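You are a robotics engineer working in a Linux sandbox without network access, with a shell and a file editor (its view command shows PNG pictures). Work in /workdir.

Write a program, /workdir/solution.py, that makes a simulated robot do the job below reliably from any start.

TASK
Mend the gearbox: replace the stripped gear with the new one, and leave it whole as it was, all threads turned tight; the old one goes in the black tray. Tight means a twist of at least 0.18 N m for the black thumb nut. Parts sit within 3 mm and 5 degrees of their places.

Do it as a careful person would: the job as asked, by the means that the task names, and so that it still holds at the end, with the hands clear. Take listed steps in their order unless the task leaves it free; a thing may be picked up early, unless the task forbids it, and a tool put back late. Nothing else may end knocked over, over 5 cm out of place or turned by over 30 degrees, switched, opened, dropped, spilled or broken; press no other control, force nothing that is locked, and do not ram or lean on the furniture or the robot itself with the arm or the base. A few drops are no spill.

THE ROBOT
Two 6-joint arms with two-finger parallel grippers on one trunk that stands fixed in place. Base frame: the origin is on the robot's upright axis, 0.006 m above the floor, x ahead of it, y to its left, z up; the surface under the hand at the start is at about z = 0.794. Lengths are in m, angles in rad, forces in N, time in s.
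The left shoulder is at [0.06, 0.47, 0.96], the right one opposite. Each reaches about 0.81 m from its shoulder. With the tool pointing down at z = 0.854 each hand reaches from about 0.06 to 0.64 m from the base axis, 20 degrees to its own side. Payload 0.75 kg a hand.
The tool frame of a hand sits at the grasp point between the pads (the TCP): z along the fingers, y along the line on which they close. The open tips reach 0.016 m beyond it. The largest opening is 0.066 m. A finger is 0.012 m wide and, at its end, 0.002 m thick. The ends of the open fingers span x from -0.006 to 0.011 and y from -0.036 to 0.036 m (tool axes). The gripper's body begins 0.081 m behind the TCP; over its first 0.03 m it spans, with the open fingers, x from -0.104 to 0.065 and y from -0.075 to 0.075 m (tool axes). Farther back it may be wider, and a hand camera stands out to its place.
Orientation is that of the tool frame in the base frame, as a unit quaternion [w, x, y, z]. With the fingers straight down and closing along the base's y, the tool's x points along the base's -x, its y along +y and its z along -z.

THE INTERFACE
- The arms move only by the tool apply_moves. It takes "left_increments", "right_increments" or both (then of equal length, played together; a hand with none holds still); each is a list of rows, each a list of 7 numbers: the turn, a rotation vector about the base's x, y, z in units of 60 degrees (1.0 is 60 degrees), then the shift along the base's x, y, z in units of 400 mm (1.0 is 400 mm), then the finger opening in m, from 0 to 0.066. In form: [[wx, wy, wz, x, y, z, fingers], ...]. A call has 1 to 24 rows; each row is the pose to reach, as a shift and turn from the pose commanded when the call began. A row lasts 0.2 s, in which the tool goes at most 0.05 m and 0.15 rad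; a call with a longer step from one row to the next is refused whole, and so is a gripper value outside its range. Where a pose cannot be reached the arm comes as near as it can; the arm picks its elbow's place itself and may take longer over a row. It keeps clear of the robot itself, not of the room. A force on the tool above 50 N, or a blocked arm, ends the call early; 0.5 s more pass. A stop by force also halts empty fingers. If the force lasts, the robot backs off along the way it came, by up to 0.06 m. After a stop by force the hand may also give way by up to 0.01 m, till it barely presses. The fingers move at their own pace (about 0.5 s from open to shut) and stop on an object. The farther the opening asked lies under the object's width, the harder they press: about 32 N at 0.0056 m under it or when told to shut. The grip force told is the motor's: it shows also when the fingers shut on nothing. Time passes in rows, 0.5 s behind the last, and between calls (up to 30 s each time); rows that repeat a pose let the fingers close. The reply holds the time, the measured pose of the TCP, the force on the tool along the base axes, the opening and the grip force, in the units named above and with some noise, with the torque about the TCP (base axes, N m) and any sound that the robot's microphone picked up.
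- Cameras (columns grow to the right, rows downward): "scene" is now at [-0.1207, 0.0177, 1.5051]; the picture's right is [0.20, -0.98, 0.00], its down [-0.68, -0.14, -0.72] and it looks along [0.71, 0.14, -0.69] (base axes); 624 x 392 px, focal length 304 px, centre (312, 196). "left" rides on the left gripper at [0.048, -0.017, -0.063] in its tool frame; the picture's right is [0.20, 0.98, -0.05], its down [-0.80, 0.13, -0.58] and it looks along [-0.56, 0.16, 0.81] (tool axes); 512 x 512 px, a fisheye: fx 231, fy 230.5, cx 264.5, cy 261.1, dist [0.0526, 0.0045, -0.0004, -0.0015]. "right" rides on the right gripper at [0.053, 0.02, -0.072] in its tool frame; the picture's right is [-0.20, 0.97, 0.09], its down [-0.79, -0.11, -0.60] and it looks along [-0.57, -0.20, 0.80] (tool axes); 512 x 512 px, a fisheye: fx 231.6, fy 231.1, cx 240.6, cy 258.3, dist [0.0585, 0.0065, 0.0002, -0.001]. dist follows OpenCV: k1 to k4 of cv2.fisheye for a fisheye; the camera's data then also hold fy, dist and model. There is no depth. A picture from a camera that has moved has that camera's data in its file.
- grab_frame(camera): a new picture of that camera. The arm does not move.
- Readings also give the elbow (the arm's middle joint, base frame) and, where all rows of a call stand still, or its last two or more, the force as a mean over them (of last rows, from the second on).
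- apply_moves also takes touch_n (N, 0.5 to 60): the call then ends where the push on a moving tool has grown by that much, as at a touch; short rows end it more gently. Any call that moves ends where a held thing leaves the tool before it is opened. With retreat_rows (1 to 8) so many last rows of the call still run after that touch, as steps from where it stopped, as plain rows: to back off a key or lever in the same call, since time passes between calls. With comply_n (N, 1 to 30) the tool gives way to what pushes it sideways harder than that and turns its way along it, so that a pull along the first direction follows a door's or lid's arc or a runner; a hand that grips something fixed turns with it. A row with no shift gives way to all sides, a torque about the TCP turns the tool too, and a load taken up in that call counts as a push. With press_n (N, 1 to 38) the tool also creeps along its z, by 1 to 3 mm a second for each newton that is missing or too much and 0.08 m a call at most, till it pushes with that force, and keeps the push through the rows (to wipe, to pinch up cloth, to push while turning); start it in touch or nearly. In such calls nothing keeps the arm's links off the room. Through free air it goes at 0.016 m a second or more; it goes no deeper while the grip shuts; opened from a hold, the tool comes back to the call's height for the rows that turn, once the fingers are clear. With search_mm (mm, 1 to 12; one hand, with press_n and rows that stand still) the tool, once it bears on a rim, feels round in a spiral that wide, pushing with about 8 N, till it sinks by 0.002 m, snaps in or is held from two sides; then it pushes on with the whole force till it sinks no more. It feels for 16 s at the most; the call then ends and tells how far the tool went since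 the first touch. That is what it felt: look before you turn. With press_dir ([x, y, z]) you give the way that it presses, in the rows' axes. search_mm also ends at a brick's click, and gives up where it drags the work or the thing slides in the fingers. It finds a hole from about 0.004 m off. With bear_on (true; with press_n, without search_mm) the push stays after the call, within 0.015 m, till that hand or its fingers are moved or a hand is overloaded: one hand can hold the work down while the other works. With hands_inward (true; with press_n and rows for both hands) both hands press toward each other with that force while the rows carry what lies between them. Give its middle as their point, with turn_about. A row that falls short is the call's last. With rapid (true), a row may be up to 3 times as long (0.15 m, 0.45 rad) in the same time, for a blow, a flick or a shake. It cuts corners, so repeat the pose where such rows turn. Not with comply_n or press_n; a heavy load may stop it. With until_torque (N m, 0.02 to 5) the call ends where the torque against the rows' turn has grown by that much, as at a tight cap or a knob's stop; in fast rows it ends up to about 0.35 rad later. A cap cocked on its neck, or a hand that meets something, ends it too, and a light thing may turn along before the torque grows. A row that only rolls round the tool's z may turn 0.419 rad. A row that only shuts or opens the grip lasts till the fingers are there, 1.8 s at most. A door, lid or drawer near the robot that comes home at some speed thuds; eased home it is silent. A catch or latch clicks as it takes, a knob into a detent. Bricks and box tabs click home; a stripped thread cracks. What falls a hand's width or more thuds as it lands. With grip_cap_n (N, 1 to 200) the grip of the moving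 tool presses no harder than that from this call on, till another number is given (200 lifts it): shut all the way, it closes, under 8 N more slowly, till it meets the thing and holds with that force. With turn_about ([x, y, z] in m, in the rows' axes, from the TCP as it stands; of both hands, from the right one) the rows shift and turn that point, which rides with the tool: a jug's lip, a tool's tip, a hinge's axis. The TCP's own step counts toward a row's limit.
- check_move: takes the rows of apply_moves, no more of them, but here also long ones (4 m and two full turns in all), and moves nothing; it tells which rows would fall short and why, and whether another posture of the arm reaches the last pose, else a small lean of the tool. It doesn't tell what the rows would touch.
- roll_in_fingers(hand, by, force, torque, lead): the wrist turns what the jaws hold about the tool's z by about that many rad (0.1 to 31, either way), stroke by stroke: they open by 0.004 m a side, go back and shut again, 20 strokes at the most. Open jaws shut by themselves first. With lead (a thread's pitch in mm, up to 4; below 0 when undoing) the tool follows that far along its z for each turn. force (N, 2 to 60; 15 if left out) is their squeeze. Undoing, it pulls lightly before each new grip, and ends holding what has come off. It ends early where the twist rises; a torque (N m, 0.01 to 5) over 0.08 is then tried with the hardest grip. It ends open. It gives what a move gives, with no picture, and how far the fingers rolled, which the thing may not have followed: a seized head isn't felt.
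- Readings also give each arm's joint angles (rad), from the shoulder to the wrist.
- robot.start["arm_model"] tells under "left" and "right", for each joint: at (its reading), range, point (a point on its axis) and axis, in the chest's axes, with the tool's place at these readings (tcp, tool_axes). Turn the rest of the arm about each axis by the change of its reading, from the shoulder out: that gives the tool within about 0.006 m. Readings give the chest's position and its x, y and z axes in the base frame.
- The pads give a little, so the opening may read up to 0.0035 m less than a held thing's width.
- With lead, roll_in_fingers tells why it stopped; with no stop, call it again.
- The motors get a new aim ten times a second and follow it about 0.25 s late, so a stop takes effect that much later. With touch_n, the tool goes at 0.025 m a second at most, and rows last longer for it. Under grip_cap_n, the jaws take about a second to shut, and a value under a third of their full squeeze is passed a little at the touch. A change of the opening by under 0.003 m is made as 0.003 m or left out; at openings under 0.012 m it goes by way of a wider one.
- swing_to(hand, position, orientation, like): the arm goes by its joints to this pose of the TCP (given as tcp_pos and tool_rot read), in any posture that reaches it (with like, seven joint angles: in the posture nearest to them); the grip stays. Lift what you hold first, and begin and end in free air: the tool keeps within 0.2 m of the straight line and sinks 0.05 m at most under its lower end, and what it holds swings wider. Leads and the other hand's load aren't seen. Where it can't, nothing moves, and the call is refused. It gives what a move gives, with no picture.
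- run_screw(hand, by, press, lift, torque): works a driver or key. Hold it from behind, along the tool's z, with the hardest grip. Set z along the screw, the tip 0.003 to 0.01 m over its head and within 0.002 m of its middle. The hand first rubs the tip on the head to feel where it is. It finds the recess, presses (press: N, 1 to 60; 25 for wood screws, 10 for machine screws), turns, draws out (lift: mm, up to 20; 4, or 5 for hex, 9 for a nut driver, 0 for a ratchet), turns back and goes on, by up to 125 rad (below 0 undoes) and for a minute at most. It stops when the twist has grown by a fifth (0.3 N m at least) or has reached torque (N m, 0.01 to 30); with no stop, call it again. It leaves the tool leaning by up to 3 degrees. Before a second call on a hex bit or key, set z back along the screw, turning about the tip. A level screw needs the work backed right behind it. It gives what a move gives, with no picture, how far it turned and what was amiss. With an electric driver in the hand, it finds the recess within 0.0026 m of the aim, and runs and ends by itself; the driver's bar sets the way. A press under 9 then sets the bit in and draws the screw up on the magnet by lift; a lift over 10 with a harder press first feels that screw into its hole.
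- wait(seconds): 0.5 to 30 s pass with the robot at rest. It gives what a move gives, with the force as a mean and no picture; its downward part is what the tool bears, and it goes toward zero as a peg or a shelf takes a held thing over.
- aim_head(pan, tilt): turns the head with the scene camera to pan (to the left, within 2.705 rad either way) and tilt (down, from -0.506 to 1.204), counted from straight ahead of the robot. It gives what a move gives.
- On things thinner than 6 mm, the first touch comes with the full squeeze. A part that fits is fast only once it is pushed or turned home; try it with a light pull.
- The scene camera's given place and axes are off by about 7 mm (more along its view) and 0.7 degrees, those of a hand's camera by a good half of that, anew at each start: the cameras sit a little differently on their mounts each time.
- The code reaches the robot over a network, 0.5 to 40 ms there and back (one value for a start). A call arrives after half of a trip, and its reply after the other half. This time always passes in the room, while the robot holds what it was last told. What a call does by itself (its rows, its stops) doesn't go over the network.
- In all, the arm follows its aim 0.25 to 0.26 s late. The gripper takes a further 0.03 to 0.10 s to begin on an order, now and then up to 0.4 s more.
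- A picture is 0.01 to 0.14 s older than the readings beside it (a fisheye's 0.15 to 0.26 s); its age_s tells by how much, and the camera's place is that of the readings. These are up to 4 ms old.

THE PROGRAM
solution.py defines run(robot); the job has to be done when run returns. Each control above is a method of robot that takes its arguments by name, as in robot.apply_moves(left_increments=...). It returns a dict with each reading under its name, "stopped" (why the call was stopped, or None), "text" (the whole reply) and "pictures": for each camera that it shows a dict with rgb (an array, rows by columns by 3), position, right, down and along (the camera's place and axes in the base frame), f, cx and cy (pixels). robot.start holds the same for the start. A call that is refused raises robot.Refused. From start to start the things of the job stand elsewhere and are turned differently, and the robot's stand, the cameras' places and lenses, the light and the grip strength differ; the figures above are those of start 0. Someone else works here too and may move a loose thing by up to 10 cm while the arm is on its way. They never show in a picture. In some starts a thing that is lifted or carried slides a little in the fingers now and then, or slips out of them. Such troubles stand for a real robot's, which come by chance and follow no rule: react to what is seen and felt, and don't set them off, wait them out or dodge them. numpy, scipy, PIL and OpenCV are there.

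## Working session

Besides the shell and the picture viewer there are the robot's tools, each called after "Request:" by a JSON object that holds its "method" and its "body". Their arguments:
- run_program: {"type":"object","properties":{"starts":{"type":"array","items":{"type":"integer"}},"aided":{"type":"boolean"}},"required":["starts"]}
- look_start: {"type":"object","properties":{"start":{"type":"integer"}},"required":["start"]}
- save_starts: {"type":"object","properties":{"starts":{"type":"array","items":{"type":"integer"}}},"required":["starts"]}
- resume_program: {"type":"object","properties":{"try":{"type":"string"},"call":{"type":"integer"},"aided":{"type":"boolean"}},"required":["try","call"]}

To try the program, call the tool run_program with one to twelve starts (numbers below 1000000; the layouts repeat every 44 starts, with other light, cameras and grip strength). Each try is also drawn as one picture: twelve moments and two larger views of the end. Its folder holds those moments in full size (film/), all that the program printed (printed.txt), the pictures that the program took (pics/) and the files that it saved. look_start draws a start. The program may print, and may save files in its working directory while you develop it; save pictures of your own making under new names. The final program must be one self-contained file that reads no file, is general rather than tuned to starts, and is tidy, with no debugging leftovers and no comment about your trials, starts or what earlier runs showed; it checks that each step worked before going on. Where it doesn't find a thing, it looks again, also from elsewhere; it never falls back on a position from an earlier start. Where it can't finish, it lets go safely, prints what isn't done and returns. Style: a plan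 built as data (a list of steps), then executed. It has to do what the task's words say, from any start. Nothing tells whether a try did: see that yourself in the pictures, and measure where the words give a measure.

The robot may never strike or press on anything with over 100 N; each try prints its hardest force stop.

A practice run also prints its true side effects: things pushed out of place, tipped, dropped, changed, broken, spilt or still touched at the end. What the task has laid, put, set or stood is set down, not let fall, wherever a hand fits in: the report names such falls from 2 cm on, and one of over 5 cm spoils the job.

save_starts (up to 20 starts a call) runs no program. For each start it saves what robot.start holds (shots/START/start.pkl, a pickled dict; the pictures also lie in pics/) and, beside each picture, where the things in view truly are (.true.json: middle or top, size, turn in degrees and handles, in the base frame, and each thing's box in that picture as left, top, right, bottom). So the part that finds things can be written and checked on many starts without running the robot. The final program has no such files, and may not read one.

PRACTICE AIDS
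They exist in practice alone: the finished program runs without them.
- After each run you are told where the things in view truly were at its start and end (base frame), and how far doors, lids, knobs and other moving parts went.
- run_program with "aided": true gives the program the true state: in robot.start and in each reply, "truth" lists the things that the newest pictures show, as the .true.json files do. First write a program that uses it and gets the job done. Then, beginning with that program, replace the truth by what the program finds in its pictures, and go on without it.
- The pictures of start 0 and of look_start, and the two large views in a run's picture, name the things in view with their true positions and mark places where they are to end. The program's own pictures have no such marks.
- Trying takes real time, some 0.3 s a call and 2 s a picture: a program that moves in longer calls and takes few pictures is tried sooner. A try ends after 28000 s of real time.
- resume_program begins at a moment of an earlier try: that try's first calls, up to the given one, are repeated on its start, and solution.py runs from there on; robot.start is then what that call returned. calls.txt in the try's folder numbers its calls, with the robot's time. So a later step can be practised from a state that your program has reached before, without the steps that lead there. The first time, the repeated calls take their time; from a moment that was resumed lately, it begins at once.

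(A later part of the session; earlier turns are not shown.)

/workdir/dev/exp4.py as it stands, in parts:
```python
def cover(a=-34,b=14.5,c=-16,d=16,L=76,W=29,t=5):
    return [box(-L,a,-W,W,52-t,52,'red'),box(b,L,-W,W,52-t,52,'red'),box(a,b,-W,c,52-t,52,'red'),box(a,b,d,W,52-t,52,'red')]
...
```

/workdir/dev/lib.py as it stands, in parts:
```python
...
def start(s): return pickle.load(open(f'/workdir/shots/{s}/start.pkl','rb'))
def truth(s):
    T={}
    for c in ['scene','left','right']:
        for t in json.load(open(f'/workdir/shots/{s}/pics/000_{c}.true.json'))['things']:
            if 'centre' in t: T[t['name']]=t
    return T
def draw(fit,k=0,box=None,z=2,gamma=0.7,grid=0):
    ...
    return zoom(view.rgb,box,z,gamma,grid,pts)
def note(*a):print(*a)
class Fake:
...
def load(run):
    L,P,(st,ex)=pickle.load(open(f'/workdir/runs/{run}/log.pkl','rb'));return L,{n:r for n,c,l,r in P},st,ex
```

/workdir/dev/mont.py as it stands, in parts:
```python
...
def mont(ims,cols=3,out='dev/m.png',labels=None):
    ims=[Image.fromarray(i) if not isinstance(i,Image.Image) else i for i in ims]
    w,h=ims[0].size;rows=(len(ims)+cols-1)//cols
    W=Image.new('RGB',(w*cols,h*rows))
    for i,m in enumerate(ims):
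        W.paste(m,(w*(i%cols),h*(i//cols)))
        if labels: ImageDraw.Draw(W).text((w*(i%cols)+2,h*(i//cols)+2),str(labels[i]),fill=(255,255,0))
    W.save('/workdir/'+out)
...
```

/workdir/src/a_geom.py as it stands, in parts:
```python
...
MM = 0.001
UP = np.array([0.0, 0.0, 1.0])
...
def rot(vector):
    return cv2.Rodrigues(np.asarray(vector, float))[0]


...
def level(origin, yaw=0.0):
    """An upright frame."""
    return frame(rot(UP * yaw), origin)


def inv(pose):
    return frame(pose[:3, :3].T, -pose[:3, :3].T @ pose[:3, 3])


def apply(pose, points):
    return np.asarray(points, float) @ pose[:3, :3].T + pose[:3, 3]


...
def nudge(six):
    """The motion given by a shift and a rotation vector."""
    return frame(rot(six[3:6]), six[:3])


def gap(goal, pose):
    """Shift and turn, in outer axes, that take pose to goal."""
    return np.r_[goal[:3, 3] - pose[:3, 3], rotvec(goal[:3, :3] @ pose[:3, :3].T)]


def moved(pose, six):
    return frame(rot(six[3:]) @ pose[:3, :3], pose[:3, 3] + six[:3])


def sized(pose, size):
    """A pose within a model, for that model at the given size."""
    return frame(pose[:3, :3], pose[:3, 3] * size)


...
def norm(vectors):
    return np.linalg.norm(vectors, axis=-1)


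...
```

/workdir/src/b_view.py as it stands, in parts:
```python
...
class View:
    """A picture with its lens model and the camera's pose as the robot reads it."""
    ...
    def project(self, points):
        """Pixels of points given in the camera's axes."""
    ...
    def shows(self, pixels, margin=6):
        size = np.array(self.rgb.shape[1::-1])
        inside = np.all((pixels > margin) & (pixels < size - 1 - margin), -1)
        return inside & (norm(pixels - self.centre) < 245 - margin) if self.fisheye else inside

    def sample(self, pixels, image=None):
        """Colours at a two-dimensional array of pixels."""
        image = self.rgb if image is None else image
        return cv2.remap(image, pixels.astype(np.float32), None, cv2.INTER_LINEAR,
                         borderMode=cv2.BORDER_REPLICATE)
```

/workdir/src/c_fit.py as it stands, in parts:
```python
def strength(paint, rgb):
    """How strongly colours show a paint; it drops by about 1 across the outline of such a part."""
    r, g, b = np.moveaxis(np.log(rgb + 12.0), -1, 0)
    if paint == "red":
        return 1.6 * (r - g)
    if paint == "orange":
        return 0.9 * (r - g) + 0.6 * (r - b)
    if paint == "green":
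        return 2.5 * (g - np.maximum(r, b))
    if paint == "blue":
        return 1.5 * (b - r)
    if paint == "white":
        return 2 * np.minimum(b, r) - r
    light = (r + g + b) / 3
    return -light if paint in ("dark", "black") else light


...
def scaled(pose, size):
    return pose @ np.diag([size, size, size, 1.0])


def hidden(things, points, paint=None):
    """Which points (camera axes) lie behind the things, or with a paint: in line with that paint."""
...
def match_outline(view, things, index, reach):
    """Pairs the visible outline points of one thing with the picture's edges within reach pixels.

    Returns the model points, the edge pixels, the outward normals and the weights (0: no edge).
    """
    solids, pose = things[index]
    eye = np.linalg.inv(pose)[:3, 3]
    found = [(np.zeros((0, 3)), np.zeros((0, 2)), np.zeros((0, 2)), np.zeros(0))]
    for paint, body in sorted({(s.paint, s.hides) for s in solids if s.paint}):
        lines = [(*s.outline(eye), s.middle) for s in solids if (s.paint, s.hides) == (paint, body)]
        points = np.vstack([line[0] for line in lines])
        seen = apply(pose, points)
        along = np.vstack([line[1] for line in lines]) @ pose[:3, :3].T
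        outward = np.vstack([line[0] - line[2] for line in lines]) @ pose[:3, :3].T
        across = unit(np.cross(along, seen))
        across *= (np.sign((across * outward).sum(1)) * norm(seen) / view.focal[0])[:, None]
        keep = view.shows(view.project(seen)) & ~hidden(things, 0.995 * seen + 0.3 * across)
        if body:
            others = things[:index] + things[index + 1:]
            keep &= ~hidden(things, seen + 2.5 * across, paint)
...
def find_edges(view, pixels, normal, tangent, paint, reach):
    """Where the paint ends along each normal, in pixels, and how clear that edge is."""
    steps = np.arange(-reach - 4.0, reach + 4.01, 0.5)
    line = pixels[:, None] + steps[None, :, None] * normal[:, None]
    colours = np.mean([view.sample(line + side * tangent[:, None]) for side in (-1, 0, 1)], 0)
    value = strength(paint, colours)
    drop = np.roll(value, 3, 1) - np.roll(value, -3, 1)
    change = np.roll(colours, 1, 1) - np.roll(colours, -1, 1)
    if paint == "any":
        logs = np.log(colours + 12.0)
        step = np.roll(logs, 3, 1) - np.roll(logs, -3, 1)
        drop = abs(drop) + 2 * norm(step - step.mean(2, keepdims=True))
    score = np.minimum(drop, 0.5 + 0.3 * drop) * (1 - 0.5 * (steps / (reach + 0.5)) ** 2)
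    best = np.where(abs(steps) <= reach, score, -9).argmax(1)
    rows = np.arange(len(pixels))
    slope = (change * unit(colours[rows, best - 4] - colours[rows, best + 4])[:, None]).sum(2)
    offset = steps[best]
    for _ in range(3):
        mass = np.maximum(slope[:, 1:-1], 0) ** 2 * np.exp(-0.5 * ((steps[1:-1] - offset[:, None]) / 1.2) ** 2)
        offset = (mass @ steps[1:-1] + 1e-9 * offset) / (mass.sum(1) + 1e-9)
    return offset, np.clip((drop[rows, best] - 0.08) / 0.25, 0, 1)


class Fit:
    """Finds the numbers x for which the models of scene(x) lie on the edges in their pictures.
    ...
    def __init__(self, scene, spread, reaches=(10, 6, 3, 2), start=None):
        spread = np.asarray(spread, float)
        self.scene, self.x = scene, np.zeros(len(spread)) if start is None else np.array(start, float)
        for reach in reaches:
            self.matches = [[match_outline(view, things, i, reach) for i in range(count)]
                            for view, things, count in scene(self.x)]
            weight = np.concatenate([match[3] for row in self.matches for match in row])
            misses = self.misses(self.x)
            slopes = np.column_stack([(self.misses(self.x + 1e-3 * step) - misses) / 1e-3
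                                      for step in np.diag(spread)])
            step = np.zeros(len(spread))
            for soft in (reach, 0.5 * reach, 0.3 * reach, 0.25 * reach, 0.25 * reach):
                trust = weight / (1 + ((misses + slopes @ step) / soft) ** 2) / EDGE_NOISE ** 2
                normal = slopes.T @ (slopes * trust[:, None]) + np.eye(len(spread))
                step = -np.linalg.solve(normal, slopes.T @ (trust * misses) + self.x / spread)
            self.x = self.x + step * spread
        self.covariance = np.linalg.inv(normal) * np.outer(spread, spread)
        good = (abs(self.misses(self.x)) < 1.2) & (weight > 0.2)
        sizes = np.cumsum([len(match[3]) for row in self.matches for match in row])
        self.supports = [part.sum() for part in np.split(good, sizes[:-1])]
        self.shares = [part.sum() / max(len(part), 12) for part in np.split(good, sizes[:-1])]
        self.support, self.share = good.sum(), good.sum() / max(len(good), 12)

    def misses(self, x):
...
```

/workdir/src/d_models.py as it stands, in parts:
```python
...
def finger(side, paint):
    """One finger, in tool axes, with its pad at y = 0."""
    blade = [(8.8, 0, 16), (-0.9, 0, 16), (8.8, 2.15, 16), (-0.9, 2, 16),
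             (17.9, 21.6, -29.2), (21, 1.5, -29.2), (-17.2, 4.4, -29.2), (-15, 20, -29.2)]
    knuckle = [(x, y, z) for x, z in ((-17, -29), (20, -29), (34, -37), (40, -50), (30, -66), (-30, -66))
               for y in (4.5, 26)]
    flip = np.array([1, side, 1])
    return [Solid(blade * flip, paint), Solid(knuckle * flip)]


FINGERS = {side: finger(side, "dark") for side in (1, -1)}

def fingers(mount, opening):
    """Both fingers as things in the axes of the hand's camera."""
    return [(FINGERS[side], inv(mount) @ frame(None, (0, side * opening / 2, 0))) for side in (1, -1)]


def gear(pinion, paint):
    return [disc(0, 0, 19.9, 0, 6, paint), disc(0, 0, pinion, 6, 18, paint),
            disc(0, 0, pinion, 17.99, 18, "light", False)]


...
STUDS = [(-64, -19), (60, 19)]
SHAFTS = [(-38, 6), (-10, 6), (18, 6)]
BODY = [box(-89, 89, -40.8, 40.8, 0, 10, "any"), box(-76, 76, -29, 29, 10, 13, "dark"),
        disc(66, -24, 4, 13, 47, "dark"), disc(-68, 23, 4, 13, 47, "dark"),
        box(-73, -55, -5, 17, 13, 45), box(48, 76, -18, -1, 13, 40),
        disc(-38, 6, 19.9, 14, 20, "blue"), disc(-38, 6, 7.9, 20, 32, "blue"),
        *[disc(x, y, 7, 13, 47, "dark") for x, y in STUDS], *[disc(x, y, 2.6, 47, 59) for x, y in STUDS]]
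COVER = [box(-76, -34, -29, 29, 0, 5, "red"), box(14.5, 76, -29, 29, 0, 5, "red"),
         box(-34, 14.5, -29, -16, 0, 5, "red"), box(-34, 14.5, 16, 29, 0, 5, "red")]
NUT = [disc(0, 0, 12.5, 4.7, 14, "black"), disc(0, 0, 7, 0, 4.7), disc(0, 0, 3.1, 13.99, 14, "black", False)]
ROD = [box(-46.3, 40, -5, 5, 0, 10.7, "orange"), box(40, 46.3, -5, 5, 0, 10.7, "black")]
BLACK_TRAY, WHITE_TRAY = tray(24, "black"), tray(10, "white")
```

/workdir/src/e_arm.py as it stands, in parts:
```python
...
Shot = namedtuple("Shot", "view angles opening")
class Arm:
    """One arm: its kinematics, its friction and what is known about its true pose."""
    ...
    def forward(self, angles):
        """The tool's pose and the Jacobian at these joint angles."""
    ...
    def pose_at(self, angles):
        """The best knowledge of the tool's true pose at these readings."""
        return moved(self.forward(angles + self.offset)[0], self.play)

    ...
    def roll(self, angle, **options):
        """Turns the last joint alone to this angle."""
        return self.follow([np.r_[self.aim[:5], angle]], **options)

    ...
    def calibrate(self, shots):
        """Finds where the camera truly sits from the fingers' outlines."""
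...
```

```bash
cd /workdir && sed -i 's/blade = \[(8.8, 0, 16), (-0.9, 0, 16), (8.8, 2.15, 16), (-0.9, 2, 16),/blade = [(8.7, 0, 16), (-1, 0, 16), (8.7, 2.15, 16), (-1, 2, 16),/' src/d_models.py && cat dev/inner.py | head -60; cat > dev/tmp.py <<'E'
from lib import *
a=Arm(Fake(start(0)),'left',np.zeros(18))
for q in([0,-.4,1.6,0,1.6,0],[.5,-.5,1.6,0,1.7,0],[.5,-.6,1.7,0,1.7,0],[.5,-.7,1.8,0,1.8,0],[.5,-.5,1.5,0,1.9,0]):
    p=a.forward(np.array(q))[0];print(q,p[:3,3],p[:3,2])
print(a.axes,a.pivots,a.zero,a.hand_length)
b=Arm(Fake(start(0)),'right',np.zeros(18));print(b.axes,b.forward(np.array([.5,-.5,1.6,0,1.7,0]))[0][:3,3])
R=[]
for s in range(44):
    T=truth(s)
    if 'gearbox leaflet' not in T: continue
    l=T['gearbox leaflet'];F=inv(level(l['centre'],np.radians(l['yaw'])))
    row=[s]
    for n in('black tray','white spares tray','new gear','gearbox'):
        row.append(abs(apply(F,T[n]['centre'])[0])*1000-l['size'][0]*500 if n in T else 999)
    R.append(row+[l['centre'][0]*1000,l['centre'][1]*1000,l['yaw']])
R=np.array(R);print(np.sort(R[:,1:],0)[[0,1,2,5,10,20,-1]].round())
E
cd dev && python3 tmp.py; cd ..; python3 -c "
import sys;sys.path.insert(0,'dev')
from lib import *
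from PIL import Image
fs=sorted(glob.glob('runs/013_start21/pics/*left.png'));print(len(fs))
mont([Image.open(fs[i]).convert('RGB') for i in (7,9,12,15,19,22)])"
```

```text
from dims import *
L,P,(st0,ex)=pickle.load(open('/workdir/runs/013_start21/log.pkl','rb'))
G,k,M=ex['G'],ex['k'],ex['mount'];Gs=scaled(G,k);print(k)
D=dict(bx=89,by=41,bz=10,fx=76,fy=29,fz=14,r0=9,r1=98,ry0=-14.5,ry1=-5.5,rz0=36,rz1=46,gx=18,gy=6,gr=18.7,gz=33,gp=10.5,gt=46,ux=-38,ur=18.7,uz=19,up=8.3,ut=32,ax=-64,ay=-19,ar=6.5,az=47,cx=60,cy=19,px=69,py=-24,pr=3.5,qx=-70,qy=24,sr=2.5,sz=59.5,hr=1.9,hz=46,ox=-10,orr=18.7,oz=26,op=8.3,ot=39,tip=102)
def prims(d):
    globals().update({'_'+n:v for n,v in d.items()})
    return [('box',(-_bx,_bx,-_by,_by,0,_bz),'any'),('box',(-_fx,_fx,-_fy,_fy,_bz,_fz),'dark'),('box',(_r0,_r1,_ry0,_ry1,_rz0,_rz1),'orange'),('box',(_r1,_tip,_ry0,_ry1,_rz0,_rz1),'black'),
    ('disc',(_gx,_gy,_gr,28,_gz),'green'),('disc',(_gx,_gy,_gp,_gz,_gt),'green'),('disc',(_ux,_gy,_ur,14,_uz),'blue'),('disc',(_ux,_gy,_up,_uz,_ut),'blue'),
    ('disc',(_ox,_gy,_orr,21,_oz),'ivory'),('disc',(_ox,_gy,_op,_oz,_ot),'ivory'),
    ('disc',(_ax,_ay,_ar,_fz,_az),'dark'),('disc',(_cx,_cy,_ar,_fz,_az),'dark'),('disc',(_px,_py,_pr,_fz,_az),'dark'),('disc',(_qx,_qy,_pr,_fz,_az),'dark'),
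    ('disc',(_ax,_ay,_sr,_az,_sz),'steel',False),('disc',(_cx,_cy,_sr,_az,_sz),'steel',False),('box',(-75,-60,0,18,14,44),None),('box',(50,76,-17,-3,14,40),None),
    ('disc',(_gx,_gy,_gp,_gt-.01,_gt),'top',False),('disc',(_ox,_gy,_op,_ot-.01,_ot),'top',False),('disc',(_ux,_gy,_up,_ut-.01,_ut),'top',False)]
S=[box(*p[1],p[2]) if p[0]=='box' else disc(*p[1],*p[2:]) for p in prims(D)]
obs=[];Q=[]
for n,cam,last,rep in P[-23:]:
    v=View(rep['pictures']['left']);R,e,op,q=ex['err'][n];F=fingers(M,op)
    f=Fit(lambda x:[(v,[(S,inv(moved(R,x)@M)@Gs)]+F,1)],[.01]*3+[.08]*3,(25,16,10,6,3,2),e)
    print(round(f.share,2),end=' ')
    obs.append((v,inv(moved(R,f.x)@M)@Gs,F));Q.append((R,q))
free=[n for n in D if n not in('fx','gt','hr','hz')]
D,f,obs=refine(obs,prims,D,free)
pickle.dump((D,obs,Q,G,k,M),open('/workdir/dev/inner.pkl','wb'))
mont([draw(f,i,300,2) for i in(0,3,4,7,9,13)],3)
[0, -0.4, 1.6, 0, 1.6, 0] [0.34 0.47 1.18] [ 0.34 -0.   -0.94]
[0.5, -0.5, 1.6, 0, 1.7, 0] [0.27 0.35 1.2 ] [ 0.29 -0.16 -0.94]
[0.5, -0.6, 1.7, 0, 1.7, 0] [0.25 0.37 1.19] [ 0.29 -0.16 -0.94]
[0.5, -0.7, 1.8, 0, 1.8, 0] [0.21 0.39 1.17] [ 0.21 -0.12 -0.97]
[0.5, -0.5, 1.5, 0, 1.9, 0] [0.24 0.37 1.22] [ 0.21 -0.12 -0.97]
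[[ 0.    0.   -1.  ]
 [ 0.77  0.64  0.  ]
 [ 0.77  0.64  0.  ]
 [-0.64  0.77 -0.04]
 [ 0.77  0.64 -0.  ]
 [ 0.01 -0.01  1.  ]] [[0.06 0.47 0.91]
 [0.06 0.47 0.96]
 [0.12 0.39 1.25]
 [0.25 0.24 1.26]
 [0.31 0.16 1.26]
 [0.31 0.17 1.16]] [0.88 0.13 1.4  0.   1.62 0.87] 0.19980850832734823
[[ 0.    0.    1.  ]
 [-0.81  0.59  0.  ]
 [-0.81  0.59  0.  ]
 [ 0.59  0.8   0.1 ]
 [-0.81  0.59  0.  ]
 [-0.01 -0.01 -1.  ]] [ 0.27 -0.35  1.2 ]
[[  76.   68.   61.  232.  333.  423. -100.]
 [  83.   72.   77.  246.  335.  441.  -98.]
 [  92.   72.   78.  250.  339.  465.  -96.]
 [ 402.   80.   88.  264.  364.  487.  -95.]
 [ 435.   91.   91.  287.  371.  518.  -91.]
 [ 481.  128.  124.  306.  428.  599.  -87.]
 [ 575.  533.  530.  354.  521.  700.  -82.]]
35
```

View /workdir/dev/m.png

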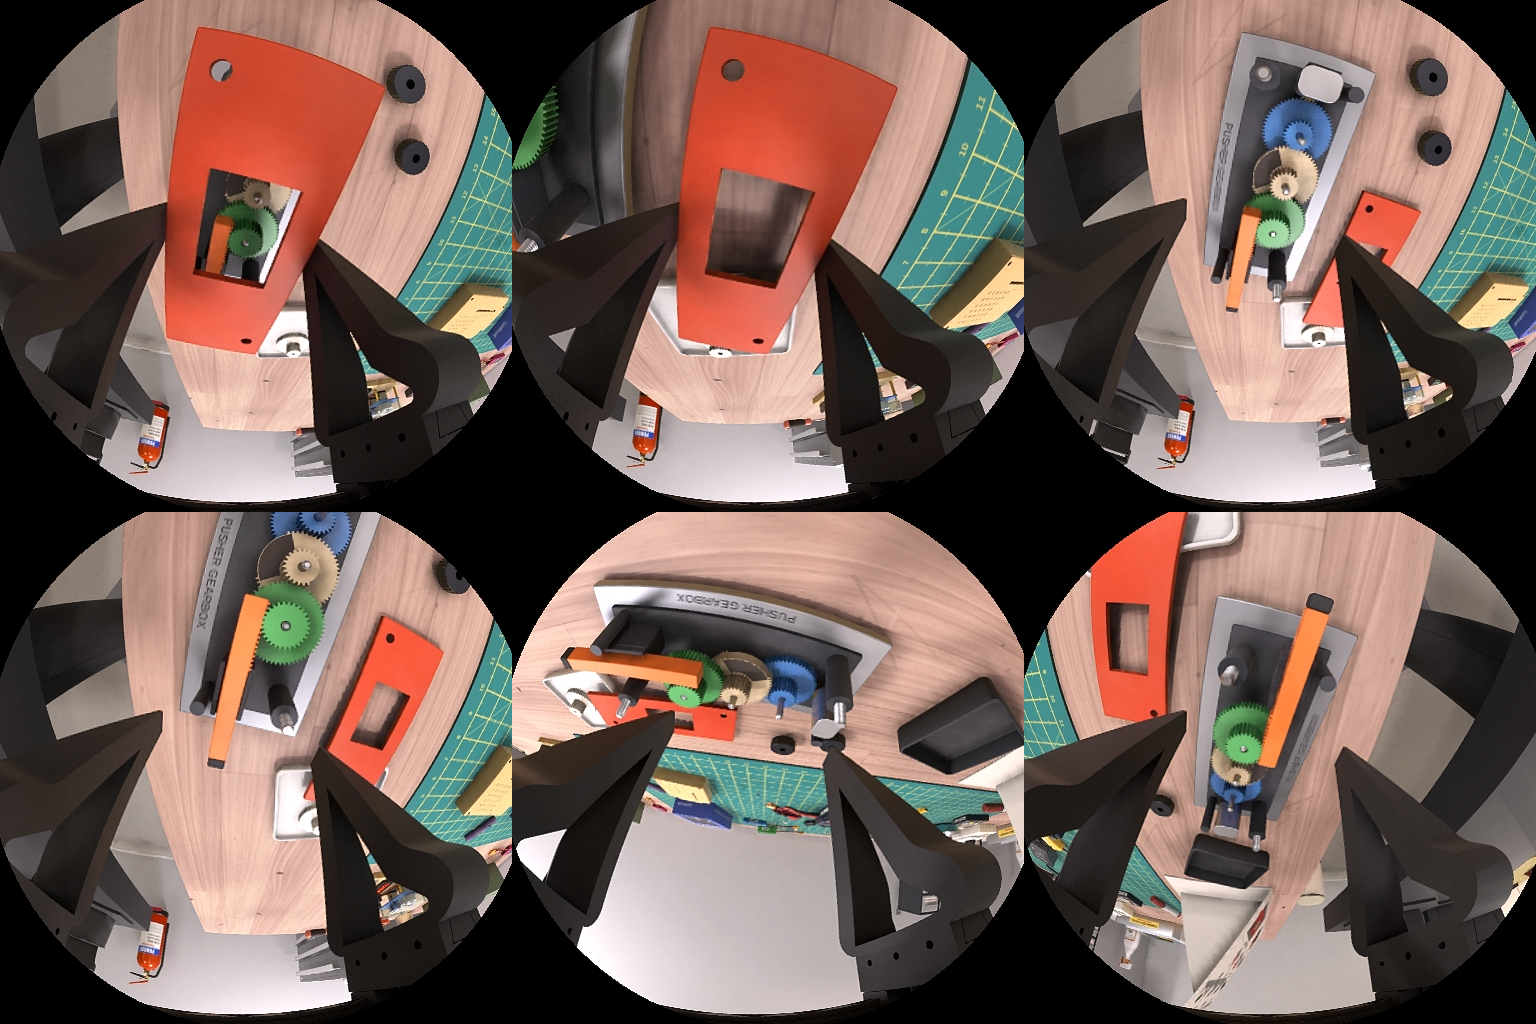

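```bash
cd /workdir && python3 - <<'E'
import re
p='src/c_fit.py';s=open(p).read()
s=s.replace('''    light = (r + g + b) / 3
''','''    if paint == "grey":
        return -3 * np.hypot(r - g, b - g)
    light = (r + g + b) / 3
''')
s=s.replace('''    if paint == "any":
        logs = np.log(colours + 12.0)
        step = np.roll(logs, 3, 1) - np.roll(logs, -3, 1)
        drop = abs(drop) + 2 * norm(step - step.mean(2, keepdims=True))
''','')
s=s.replace('''    for paint, body in sorted({(s.paint, s.hides) for s in solids if s.paint}):
''','''    for paint, body in sorted({(s.paint, s.hides) for s in solids if s.paint}):
        if paint in FAINT and reach > 8:
            continue
''')
s=s.replace('''def strength(''','''FAINT = ("dark", "light", "ivory")  # paints whose edges can be told from others only nearby


def strength(''')
s=s.replace('''        sizes = np.cumsum([len(match[3]) for row in self.matches for match in row])
        self.supports = [part.sum() for part in np.split(good, sizes[:-1])]
        self.shares = [part.sum() / max(len(part), 12) for part in np.split(good, sizes[:-1])]
        self.support, self.share = good.sum(), good.sum() / max(len(good), 12)
''','''        self.count, self.share = len(good), good.sum() / max(len(good), 20)
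''')
s+='''
def top_view(view, camera, centre, half, cell):
    """Points of a level grid round centre, the colours that the picture has there, and which it shows."""
    steps = np.arange(-round(half / cell), round(half / cell) + 1) * cell
    points = centre + np.stack(np.meshgrid(steps, steps, 0.0, indexing="ij"), -1)[:, :, 0]
    pixels = view.project(apply(inv(camera), points))
    return points, view.sample(pixels), view.shows(pixels)


def outside(points, half):
    """How far points lie outside an oblong, or outside a circle if its halves are equal."""
    if half[0] == half[1]:
        return norm(points[..., :2]) - half[0]
    over = abs(points[..., :2]) - half
    return norm(np.maximum(over, 0)) + np.minimum(over.max(-1), 0)


def likely_poses(view, camera, patches, centre, half, size=1.0, screens=()):
    """Upright poses round centre, best first, at which a thing's patches of paint stand out.

    A patch is (paint, middle, halves), in mm. The screens are things that block the view.
    """
    span = max(norm(np.array(middle[:2])) + norm(np.array(halves)) for _, middle, halves in patches) * size
    cell = np.clip(span / 30, 1, 3)
    steps = np.arange(-round(1.4 * span / cell), round(1.4 * span / cell) + 1) * cell / size
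    window = np.stack(np.meshgrid(steps, steps, 0.0, indexing="ij"), -1)[:, :, 0]
    yaws = [0.0] if all(halves[0] == halves[1] for *_, halves in patches) else np.arange(48) * np.pi / 24
    scores = 0
    for paint, middle, halves in patches:
        points, rgb, seen = top_view(view, camera, centre + UP * middle[2] * MM * size, half + span * MM, cell * MM)
        seen[seen] = ~hidden(screens, apply(inv(camera), points[seen]))
        if not seen.any():
            return []
        value = strength(paint, rgb)
        value = np.where(seen, np.clip(value - np.median(value[seen]), -1.5, 1.5), 0).astype(np.float32)
        layer = []
        for yaw in yaws:
            distance = outside(window @ rot(UP * yaw) - middle, halves)
            inner, ring = distance < 0, (distance > 0) & (distance < min(12, 1.2 * min(halves)))
            layer.append(cv2.filter2D(value, -1, (inner / inner.sum() - ring / ring.sum()).astype(np.float32)))
        scores = scores + np.sqrt(np.maximum(layer, 0))
    poses = []
    for _ in range(4):
        turn, row, column = np.unravel_index(scores.argmax(), scores.shape)
        poses.append(level((*points[row, column, :2], centre[2]), yaws[turn]))
        alike = np.cos(np.array(yaws) - yaws[turn]) > 0
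        scores[alike[:, None, None] & (norm(points - points[row, column]) < 0.5 * span * MM)] = -1
    return poses

'''
open(p,'w').write(s+'\n')
p='src/d_models.py';s=open(p).read()
s=s.replace('finger(side, "dark")','finger(side, "black")').replace('10, "any")','10, "grey")')
open(p,'w').write(s)
E
cat > src/f_world.py <<'E'
# ---------------------------------------------------------------- what is where

PLAY = np.repeat([0.4 * MM, 0.004], 3)  # how far a free hand strays from its calibrated pose
STRAIN = np.repeat([1.5 * MM, 0.02], 3)  # the same for a hand that touches the gearbox
SLIDE = np.array([3 * MM, 3 * MM, 0, 0.04])  # how far a touch may move the gearbox
NEAR, FAR = (7, 4, 2, 2), (22, 14, 9, 5, 3, 2)  # pixels within which edges are sought, round by round
GOOD = 0.6  # the share of an outline that has to be found
BASE_PATCH = ("grey", (0, 0, 10), (89, 41))
CLOSED_PATCHES = [BASE_PATCH, ("red", (0, 0, 52), (76, 29)), *[("black", (*stud, 64), (12, 12)) for stud in STUDS]]
OPEN_PATCHES = [BASE_PATCH, ("blue", (*SHAFTS[0], 22), (20, 20))]


class Part:
    """A loose thing. Its holder is None on the table, the world in the gearbox, or an arm."""

    def __init__(self, name, solids, patches, height, seat=(0, 0, 0), free=0, grip=(0, 0, 0), width=0, slack=None):
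        self.name, self.solids, self.patches = name, solids, patches
        self.half, self.height = np.array(patches[0][2]) * MM, height * MM
        self.round = self.half[0] == self.half[1]
        self.seat = level(np.array(seat) * MM)
        self.free = free * MM  # the lift that frees it from its seat
        self.grip, self.width = np.array(grip) * MM, width * MM  # where the fingertips go, and how far apart
        self.slack = slack  # how loosely it sits in its seat
        self.holder, self.local = None, None


def gear_part(name, paint, pinion, seat):
    patches = [(paint, (0, 0, 6), (20, 20)), ("black", (0, 0, 18), (2.5, 2.5))]
    return Part(name, gear(pinion, paint), patches, 18, seat, 46 - seat[2], (0, 0, 9), 2 * pinion)


class World:
    """The gearbox's pose and size and the arms' errors, estimated together, and where the parts are."""

    def __init__(self, robot):
        self.state = np.r_[0.4, 0.0, 0.8, 0.0, 1.0, np.zeros(36)]
        self.covariance = np.diag(np.r_[0.02, 0.02, 0.015, 0.1, 0.05, np.zeros(36)] ** 2)
        self.slots = {}
        for side, first in (("left", 5), ("right", 23)):
            arm = Arm(robot, side, self.state[first:first + 18])
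            self.slots[arm] = np.arange(first, first + 18)
            offsets = np.linalg.inv(np.eye(6) / 0.06 ** 2 + arm.jacobian[:3].T @ arm.jacobian[:3] / 0.006 ** 2)
            self.covariance[first:first + 12, first:first + 12] = block_diag(
                offsets, np.diag(np.repeat([0.6 * MM, 0.008], 3) ** 2))
        self.arms = list(self.slots)
        self.nuts = [Part(f"{name} nut", NUT, [("black", (0, 0, 11), (12.5, 12.5))], 14, (*stud, 52), 7, (0, 0, 3), 25)
                     for name, stud in zip(("first", "second"), STUDS)]
        self.cover = Part("cover", COVER, [("red", (0, 0, 5), (76, 29))], 5, (0, 0, 47), 12, (0, 0, 0), 58,
                          [0.7 * MM, 0.7 * MM, 0.1 * MM, 0.002, 0.002, 0.01])
        self.rod = Part("rod", ROD, [("orange", (-3, 0, 9), (46, 5)), ("black", (43, 0, 9), (3, 5))], 11,
                        (55.5, -9.3, 35), 11, (-14, 0, 3), 10, [3 * MM, 0.5 * MM, 0.2 * MM, 0.01, 0.01, 0.02])
        self.green = gear_part("green gear", "green", 9.8, (*SHAFTS[2], 28))
        self.old = gear_part("stripped gear", "ivory", 7.9, (*SHAFTS[1], 21))
        self.new = gear_part("new gear", "ivory", 7.9, (*SHAFTS[1], 21))
        self.bin = Part("black tray", BLACK_TRAY, [("black", (0, 0, 18), (48.5, 48.4))], 24)
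        self.spares = Part("white tray", WHITE_TRAY, [("white", (0, 0, 7), (48.5, 48.4))], 10)
        for part in (*self.nuts, self.cover, self.rod, self.green, self.old):
            part.holder, part.local = self, part.seat
        self.parts = [*self.nuts, self.cover, self.rod, self.green, self.old, self.new]

    @property
    def box(self):
        return level(self.state[:3], self.state[3])

    @property
    def table(self):
        return self.state[2]

    @property
    def size(self):
        return self.state[4]

    def seat(self, part):
        return self.box @ sized(part.seat, self.size)

    def pose(self, part):
        if part.holder is self:
            return self.box @ sized(part.local, self.size)
        return part.holder.pose @ part.local if part.holder else part.local

    def assign(self, part, holder, pose=None):
        """Notes what holds a part, and its pose if that is new."""
        pose = self.pose(part) if pose is None else pose
        if holder is self:
            pose = sized(inv(self.box) @ pose, 1 / self.size)
        elif holder:
            pose = inv(holder.pose) @ pose
        part.holder, part.local = holder, pose

    def loosen(self, spread=SLIDE):
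        """Allows for the gearbox having moved."""
        self.covariance[:4, :4] += np.diag(spread ** 2)

    def fit_box(self, arm, shot, reaches, guess=None):
        """Fits the gearbox and the arm's errors to a hand picture, without taking the result over."""
        known, before = np.r_[:5, self.slots[arm]], self.state.copy()
        whiten = np.linalg.inv(np.linalg.cholesky(self.covariance[np.ix_(known, known)]))
        gain = self.covariance[:, known] @ whiten.T
        matched = [p for p in self.parts if p.holder is self and p not in self.nuts]
        loose = [p for p in matched if p.slack]
        matched = loose if self.cover in matched else matched
        others = [p for p in self.parts if p.holder in (self, arm) and p not in matched]

        def scene(x):
            self.state[:] = before + gain @ x[:len(known)]
            eye = inv(arm.pose_at(shot.angles) @ arm.mount)
            moves = dict(zip(loose, map(nudge, x[len(known):].reshape(-1, 6))))
            things = [(BODY, scaled(eye @ self.box, self.size))]
            things += [(p.solids, scaled(eye @ self.pose(p) @ moves.get(p, np.eye(4)), self.size))
                       for p in matched + others]
            things += fingers(arm.mount, shot.opening)
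            self.state[:] = before
            return [(shot.view, things, 1 + len(matched))]

        spread = np.concatenate([np.ones(len(known)), *[p.slack for p in loose]])
        start = np.zeros(len(spread))
        if guess is not None:
            start[:len(known)] = whiten[:, :4] @ gap(guess, self.box)[[0, 1, 2, 5]]
        fit = Fit(scene, spread, reaches, start)
        fit.gain, fit.surprise = gain, norm(fit.x[:len(known)])
        note("box", arm.side, reaches[0], fit.count, round(fit.share, 2), round(fit.surprise, 1), (gain @ fit.x[:len(known)])[:5] * 1000, fit=fit)
        return fit

    def track(self, arm, shot, play=PLAY, search=False):
        """Updates all that a hand picture of the gearbox tells; False if it does not show it there."""
        slots = self.slots[arm]
        arm.play[:] = self.covariance[slots[12:]] = self.covariance[:, slots[12:]] = 0
        self.covariance[slots, slots] += np.r_[np.full(6, 2e-4), np.zeros(6), play] ** 2
        fits = [self.fit_box(arm, shot, NEAR)]
        if search:
            patches = CLOSED_PATCHES if self.cover.holder is self else OPEN_PATCHES
            guesses = self.guesses(arm, shot, patches, self.box[:3, 3], 0.13)[:1]
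            guesses += [guess @ level((0, 0, 0), np.pi) for guess in guesses]
            fits += [self.fit_box(arm, shot, FAR, guess) for guess in guesses]
        elif fits[0].share < 0.75 and fits[0].count > 60:
            fits.append(self.fit_box(arm, shot, FAR))
        fit = max(fits, key=lambda fit: fit.share - 0.005 * fit.surprise)
        if fit.share < GOOD or fit.surprise > 12:
            return False
        count = fit.gain.shape[1]
        self.state += fit.gain @ fit.x[:count]
        self.covariance -= fit.gain @ (np.eye(count) - fit.covariance[:count, :count]) @ fit.gain.T
        return True

    def guesses(self, arm, shot, patches, centre, half):
        return likely_poses(shot.view, arm.pose_at(shot.angles) @ arm.mount, patches, centre, half, self.size,
                            fingers(arm.mount, shot.opening))

    def locate(self, arm, shot, part, guesses, spread, reaches=NEAR):
        """The pose, near one of the guesses, at which a hand picture shows a part; None if it does not."""
        eye = inv(arm.pose_at(shot.angles) @ arm.mount)
        others = [(p.solids, scaled(eye @ self.pose(p), self.size)) for p in self.parts if p.holder and p is not part]
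        others += [(BODY, scaled(eye @ self.box, self.size)), *fingers(arm.mount, shot.opening)]
        best, found = GOOD, None
        for guess in guesses:
            def scene(x, guess=guess):
                return [(shot.view, [(part.solids, scaled(eye @ guess @ nudge(x), self.size)), *others], 1)]

            fit = Fit(scene, spread, reaches)
            note("part", part.name, fit.count, round(fit.share, 2), fit.x * 1000, fit=fit)
            if fit.share > best:
                best, found = fit.share, guess @ nudge(fit.x)
            if best > 0.88:
                break
        return found


E
sed -i 's/^def note(\*a):print(\*a)/FITS=[]\ndef note(*a,fit=None):\n    print(*a)\n    if fit: FITS.append(fit)/' dev/lib.py
cat > dev/t1.py <<'E'
from lib import *
import lib,time
np.set_printoptions(precision=1)
rng=np.random.default_rng(0)
def q(*a,fit=None):
    if a[0]=='box':print(f'{fit.share:.2f}/{fit.surprise:.0f}',end=' ')
lib.note=q
for s in(12,33,8,42):
    L,P,st,ex=load(f'014_start{s}');w=World(Fake(st));T=ex['T'];g=T['gearbox']
    true=np.r_[g['centre'][:2],g['foot_top_z'][0],np.radians(g['yaw']),(g['size'][0]+T['red gearbox cover']['size'][0])/.332]
    w.state[:5]=true+rng.normal(size=5)*[.008,.008,0,.04,0];w.state[2]=.8;w.state[4]=1
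    for a in sorted(w.arms,key=lambda a:norm(a.shoulder-w.state[:3])):
        shots=[Shot(View(P[n]['pictures'][a.side]),q,o) for n,q,o in ex[a.side]]
        a.calibrate(shots)
        for i,sh in enumerate(shots):
            t=time.time();ok=w.track(a,sh,search=i<2);print(ok,end=' | ')
        print('\n  ',(w.state[:5]-true)*1000,a.offset*1000,a.bend*1000,round(time.time()-t,2))
E
cd dev && python3 t1.py
```

```text
0.93/2 0.93/2 0.79/27 True | 0.75/2 0.05/30 0.77/2 True | 0.90/1 True | 0.92/2 True | 
   [ 3.1  0.5 -3.9 19.6 -8.2] [-59.5  11.8 -11.3 127.4  24.2 -18.5] [ 0.1 -0.1  0.  -0.5 -2.3  0.3] 0.2
0.90/2 0.88/2 0.06/5 True | 0.82/3 0.22/7 0.07/15 True | 0.70/3 0.68/3 True | 0.93/2 True | 
   [-1.7  0.5  0.4  1.6 -9.2] [  7.5   5.5  -6.6 -18.   15.  -15.3] [ 0.2 -0.   0.1 -4.  -5.4 -0.3] 0.19
0.95/1 0.95/1 0.54/26 True | 0.79/2 0.78/2 0.78/2 True | 0.91/3 True | 0.80/2 True | 
   [  4.5   5.2   1.4   9.8 -13. ] [-23.6  -8.3  14.5  40.2 -24.8 -19.3] [  0.1   0.2   0.1   5.6 -10.3   0.2] 0.18
0.95/1 0.96/1 0.96/1 True | 0.05/1 0.30/1 0.35/1 False | 0.79/2 True | 0.95/2 True | 
   [  3.4   3.6   1.9   6.3 -10.6] [-12.7  21.  -22.4  24.4   2.3 -15.8] [-0.6 -0.3  0.1 -0.2 -4.7 -0.3] 0.18
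0.30/2 0.61/26 0.94/2 True | 0.92/3 0.92/3 0.92/3 True | 0.88/3 True | 0.91/2 True | 
   [  0.5   3.8   5.3 -27.   -1.7] [-29.3 -18.1   2.2  65.9  27.9 -74.9] [ 0.3  0.1  0.1 -0.5 -3.6 -1.3] 0.18
0.87/2 0.86/2 0.16/9 True | 0.90/3 0.13/11 0.91/3 True | 0.87/5 True | 0.77/5 True | 
   [ -5.   -0.8   1.  -21.3  -5.6] [ -0.4 -13.7  18.3  12.3  -6.2 -29.6] [-0.2 -0.  -0.2  0.8 -7.6  0.4] 0.19
0.96/1 0.11/5 0.15/24 True | 0.88/2 0.00/20 0.88/2 True | 0.93/3 True | 0.86/3 True | 
   [  1.3  -1.1  -4.   -2.1 -11.4] [  0.8   6.9   5.3   2.7 -21.3 -26.8] [ 0.1 -0.   0.1  0.8 -6.8  0.4] 0.18
0.95/2 0.94/2 0.94/2 True | 0.72/1 0.12/21 0.71/1 True | 0.86/2 True | 0.87/1 True | 
   [  2.8   3.   -2.5   1.7 -10. ] [-17.8   7.3 -12.1  58.5   0.3 -11.5] [-0.1  0.   0.1 -0.2 -0.2 -0.2] 0.18
```

```bash
cd /workdir && cat > dev/t2.py <<'E'
from lib import *
import lib,time
np.set_printoptions(precision=0)
F=[]
def q(*a,fit=None):F.append(fit)
lib.note=q
ims=[]
for s in(12,33,8,42):
    L,P,st,ex=load(f'014_start{s}');w=World(Fake(st));T=ex['T'];g=T['gearbox']
    true=np.r_[g['centre'][:2],g['foot_top_z'][0],np.radians(g['yaw']),(g['size'][0]+T['red gearbox cover']['size'][0])/.332]
    w.state[:5]=true
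    for a in sorted(w.arms,key=lambda a:norm(a.shoulder-w.state[:3])):
        shots=[Shot(View(P[n]['pictures'][a.side]),q,o) for n,q,o in ex[a.side]]
        a.calibrate(shots)
        for i,sh in enumerate(shots):
            ok=w.track(a,sh,search=i<1);t=time.time()
            G=w.guesses(a,sh,CLOSED_PATCHES,w.box[:3,3],.13)
            print(s,a.side,i,ok,*[gap(x,w.box)[[0,1,5]]*[1000,1000,57] for x in G],round(time.time()-t,2))
            if i==1:ims.append(draw(F[-1],0,None,1))
mont(ims,4)
E
cd dev && python3 t2.py
```

```text
12 left 0 True [-3.  0.  3.] [  -6.    3. -177.] [-132.    9. -124.] [-129.    9.   55.] 0.47
12 left 1 True [3. 6. 2.] [   0.    9. -177.] [-15.  72. -65.] [-12.  75. 114.] 0.47
12 left 2 True [  -9.    6. -176.] [-6.  3.  3.] [-63. 222. -35.] [-63. 225. 144.] 0.48
12 left 3 True [-3. -3.  3.] [  -6.    0. -176.] [ 192.  -72. -176.] [195. -75.   3.] 0.46
12 right 0 True [ -3. -24.  18.] [  -6.  -24. -161.] [ 228.  129. -131.] [  36.  -60. -161.] 0.47
12 right 1 True [-3.  0. 18.] [  -9.    3. -161.] [-216.  -24. -146.] [-207.  -24.   33.] 0.45
12 right 2 True [-51.  12. 145.] [-51.   6. -34.] [-30. -36. 145.] [-30. -42. -34.] 0.43
12 right 3 True [-15. -42.  34.] [ -18.  -39. -145.] [  42.  -48. -130.] [ 42. -48.  49.] 0.46
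33 left 0 True [-3.  3. -2.] [ -3.   3. 177.] [207. -99. -31.] [207. -93. 148.] 0.6
33 left 1 True [ 84. -81. 148.] [ 84. -84. -32.] [0. 6. 6.] [  -3.    9. -173.] 0.56
33 left 2 True [-228.  -48.   36.] [-111.   -6. -106.] [-195.   -6.   -9.] [-228.  -48. -143.] 0.44
33 left 3 True [-3.  0. -1.] [ -6.   3. 178.] [ -6. -87.  89.] [ -9. -87. -91.] 0.43
33 right 0 True [-6. -3. -8.] [ -9.   0. 171.] [  12. -108.  -75.] [  15. -105.  104.] 0.47
33 right 1 False [-159. -120. -150.] [-156. -123.   29.] [-225. -102. -172.] [-222. -105.    7.] 0.43
33 right 2 True [-174. -189.  163.] [-174. -183.   -8.] [ -69. -138.  133.] [-123. -168.   29.] 0.45
33 right 3 True [  6.   0. -23.] [  3.   3. 156.] [   3.  -57. -113.] [  12. -114.  103.] 0.49
8 right 0 True [-3.  0. -5.] [  -3.    0. -176.] [  96. -150.  130.] [ 69. -90.  33.] 0.4
8 right 1 True [ -6.   6. 177.] [-6.  3. -3.] [  75. -138.    5.] [  18.  -60. -159.] 0.41
8 right 2 True [0. 0. 3.] [   0.    0. -176.] [-66.  18. 115.] [-48.   3. -42.] 0.42
8 right 3 True [   0.   -3. -177.] [ 0. -6.  2.] [  63.  -93. -155.] [ 66. -96.  24.] 0.39
8 left 0 True [-3.  6.  2.] [  -3.   12. -177.] [ 120. -111.   61.] [ 117. -111. -118.] 0.42
8 left 1 True [6. 3. 1.] [  3.   0. 173.] [  45.  -45. -163.] [ 48. -45.  16.] 0.39
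8 left 2 True [ -75.   96. -148.] [-72.  93.  31.] [-123.   81.  -29.] [ -72.   15. -126.] 0.39
8 left 3 True [-9.  3. -7.] [ -6.   3. 172.] [ -60.   48. -156.] [-57.  45.  23.] 0.42
42 left 0 True [ 195. -123. -131.] [-3.  3. -4.] [ 198. -123.   48.] [ -3.   6. 175.] 0.42
42 left 1 True [ 72. -51. 153.] [ 72. -54. -26.] [  3.   3. 176.] [ 3.  3. -3.] 0.45
42 left 2 True [-3.  3. -4.] [ -6.   6. 175.] [-111.   15. -116.] [-108.   15.   63.] 0.43
42 left 3 True [ 15. -57. 154.] [ 15. -60. -25.] [-3. -3. -3.] [ -6.   3. 176.] 0.41
42 right 0 True [-3. -3. -4.] [ -6.   0. 176.] [ 12. -90. 168.] [ 12. -90. -11.] 0.41
42 right 1 True [ -21.   -6. -168.] [-21.  -9.  11.] [ -9. -72. -48.] [ -6. -69. 131.] 0.42
42 right 2 True [-24. -18. 153.] [-24. -21. -26.] [ -6. -72. -18.] [ -6. -72. 161.] 0.39
42 right 3 True [ -9. -12.   4.] [ -12.  -12. -175.] [ 171. -156.   57.] [ 171. -162. -130.] 0.43
```

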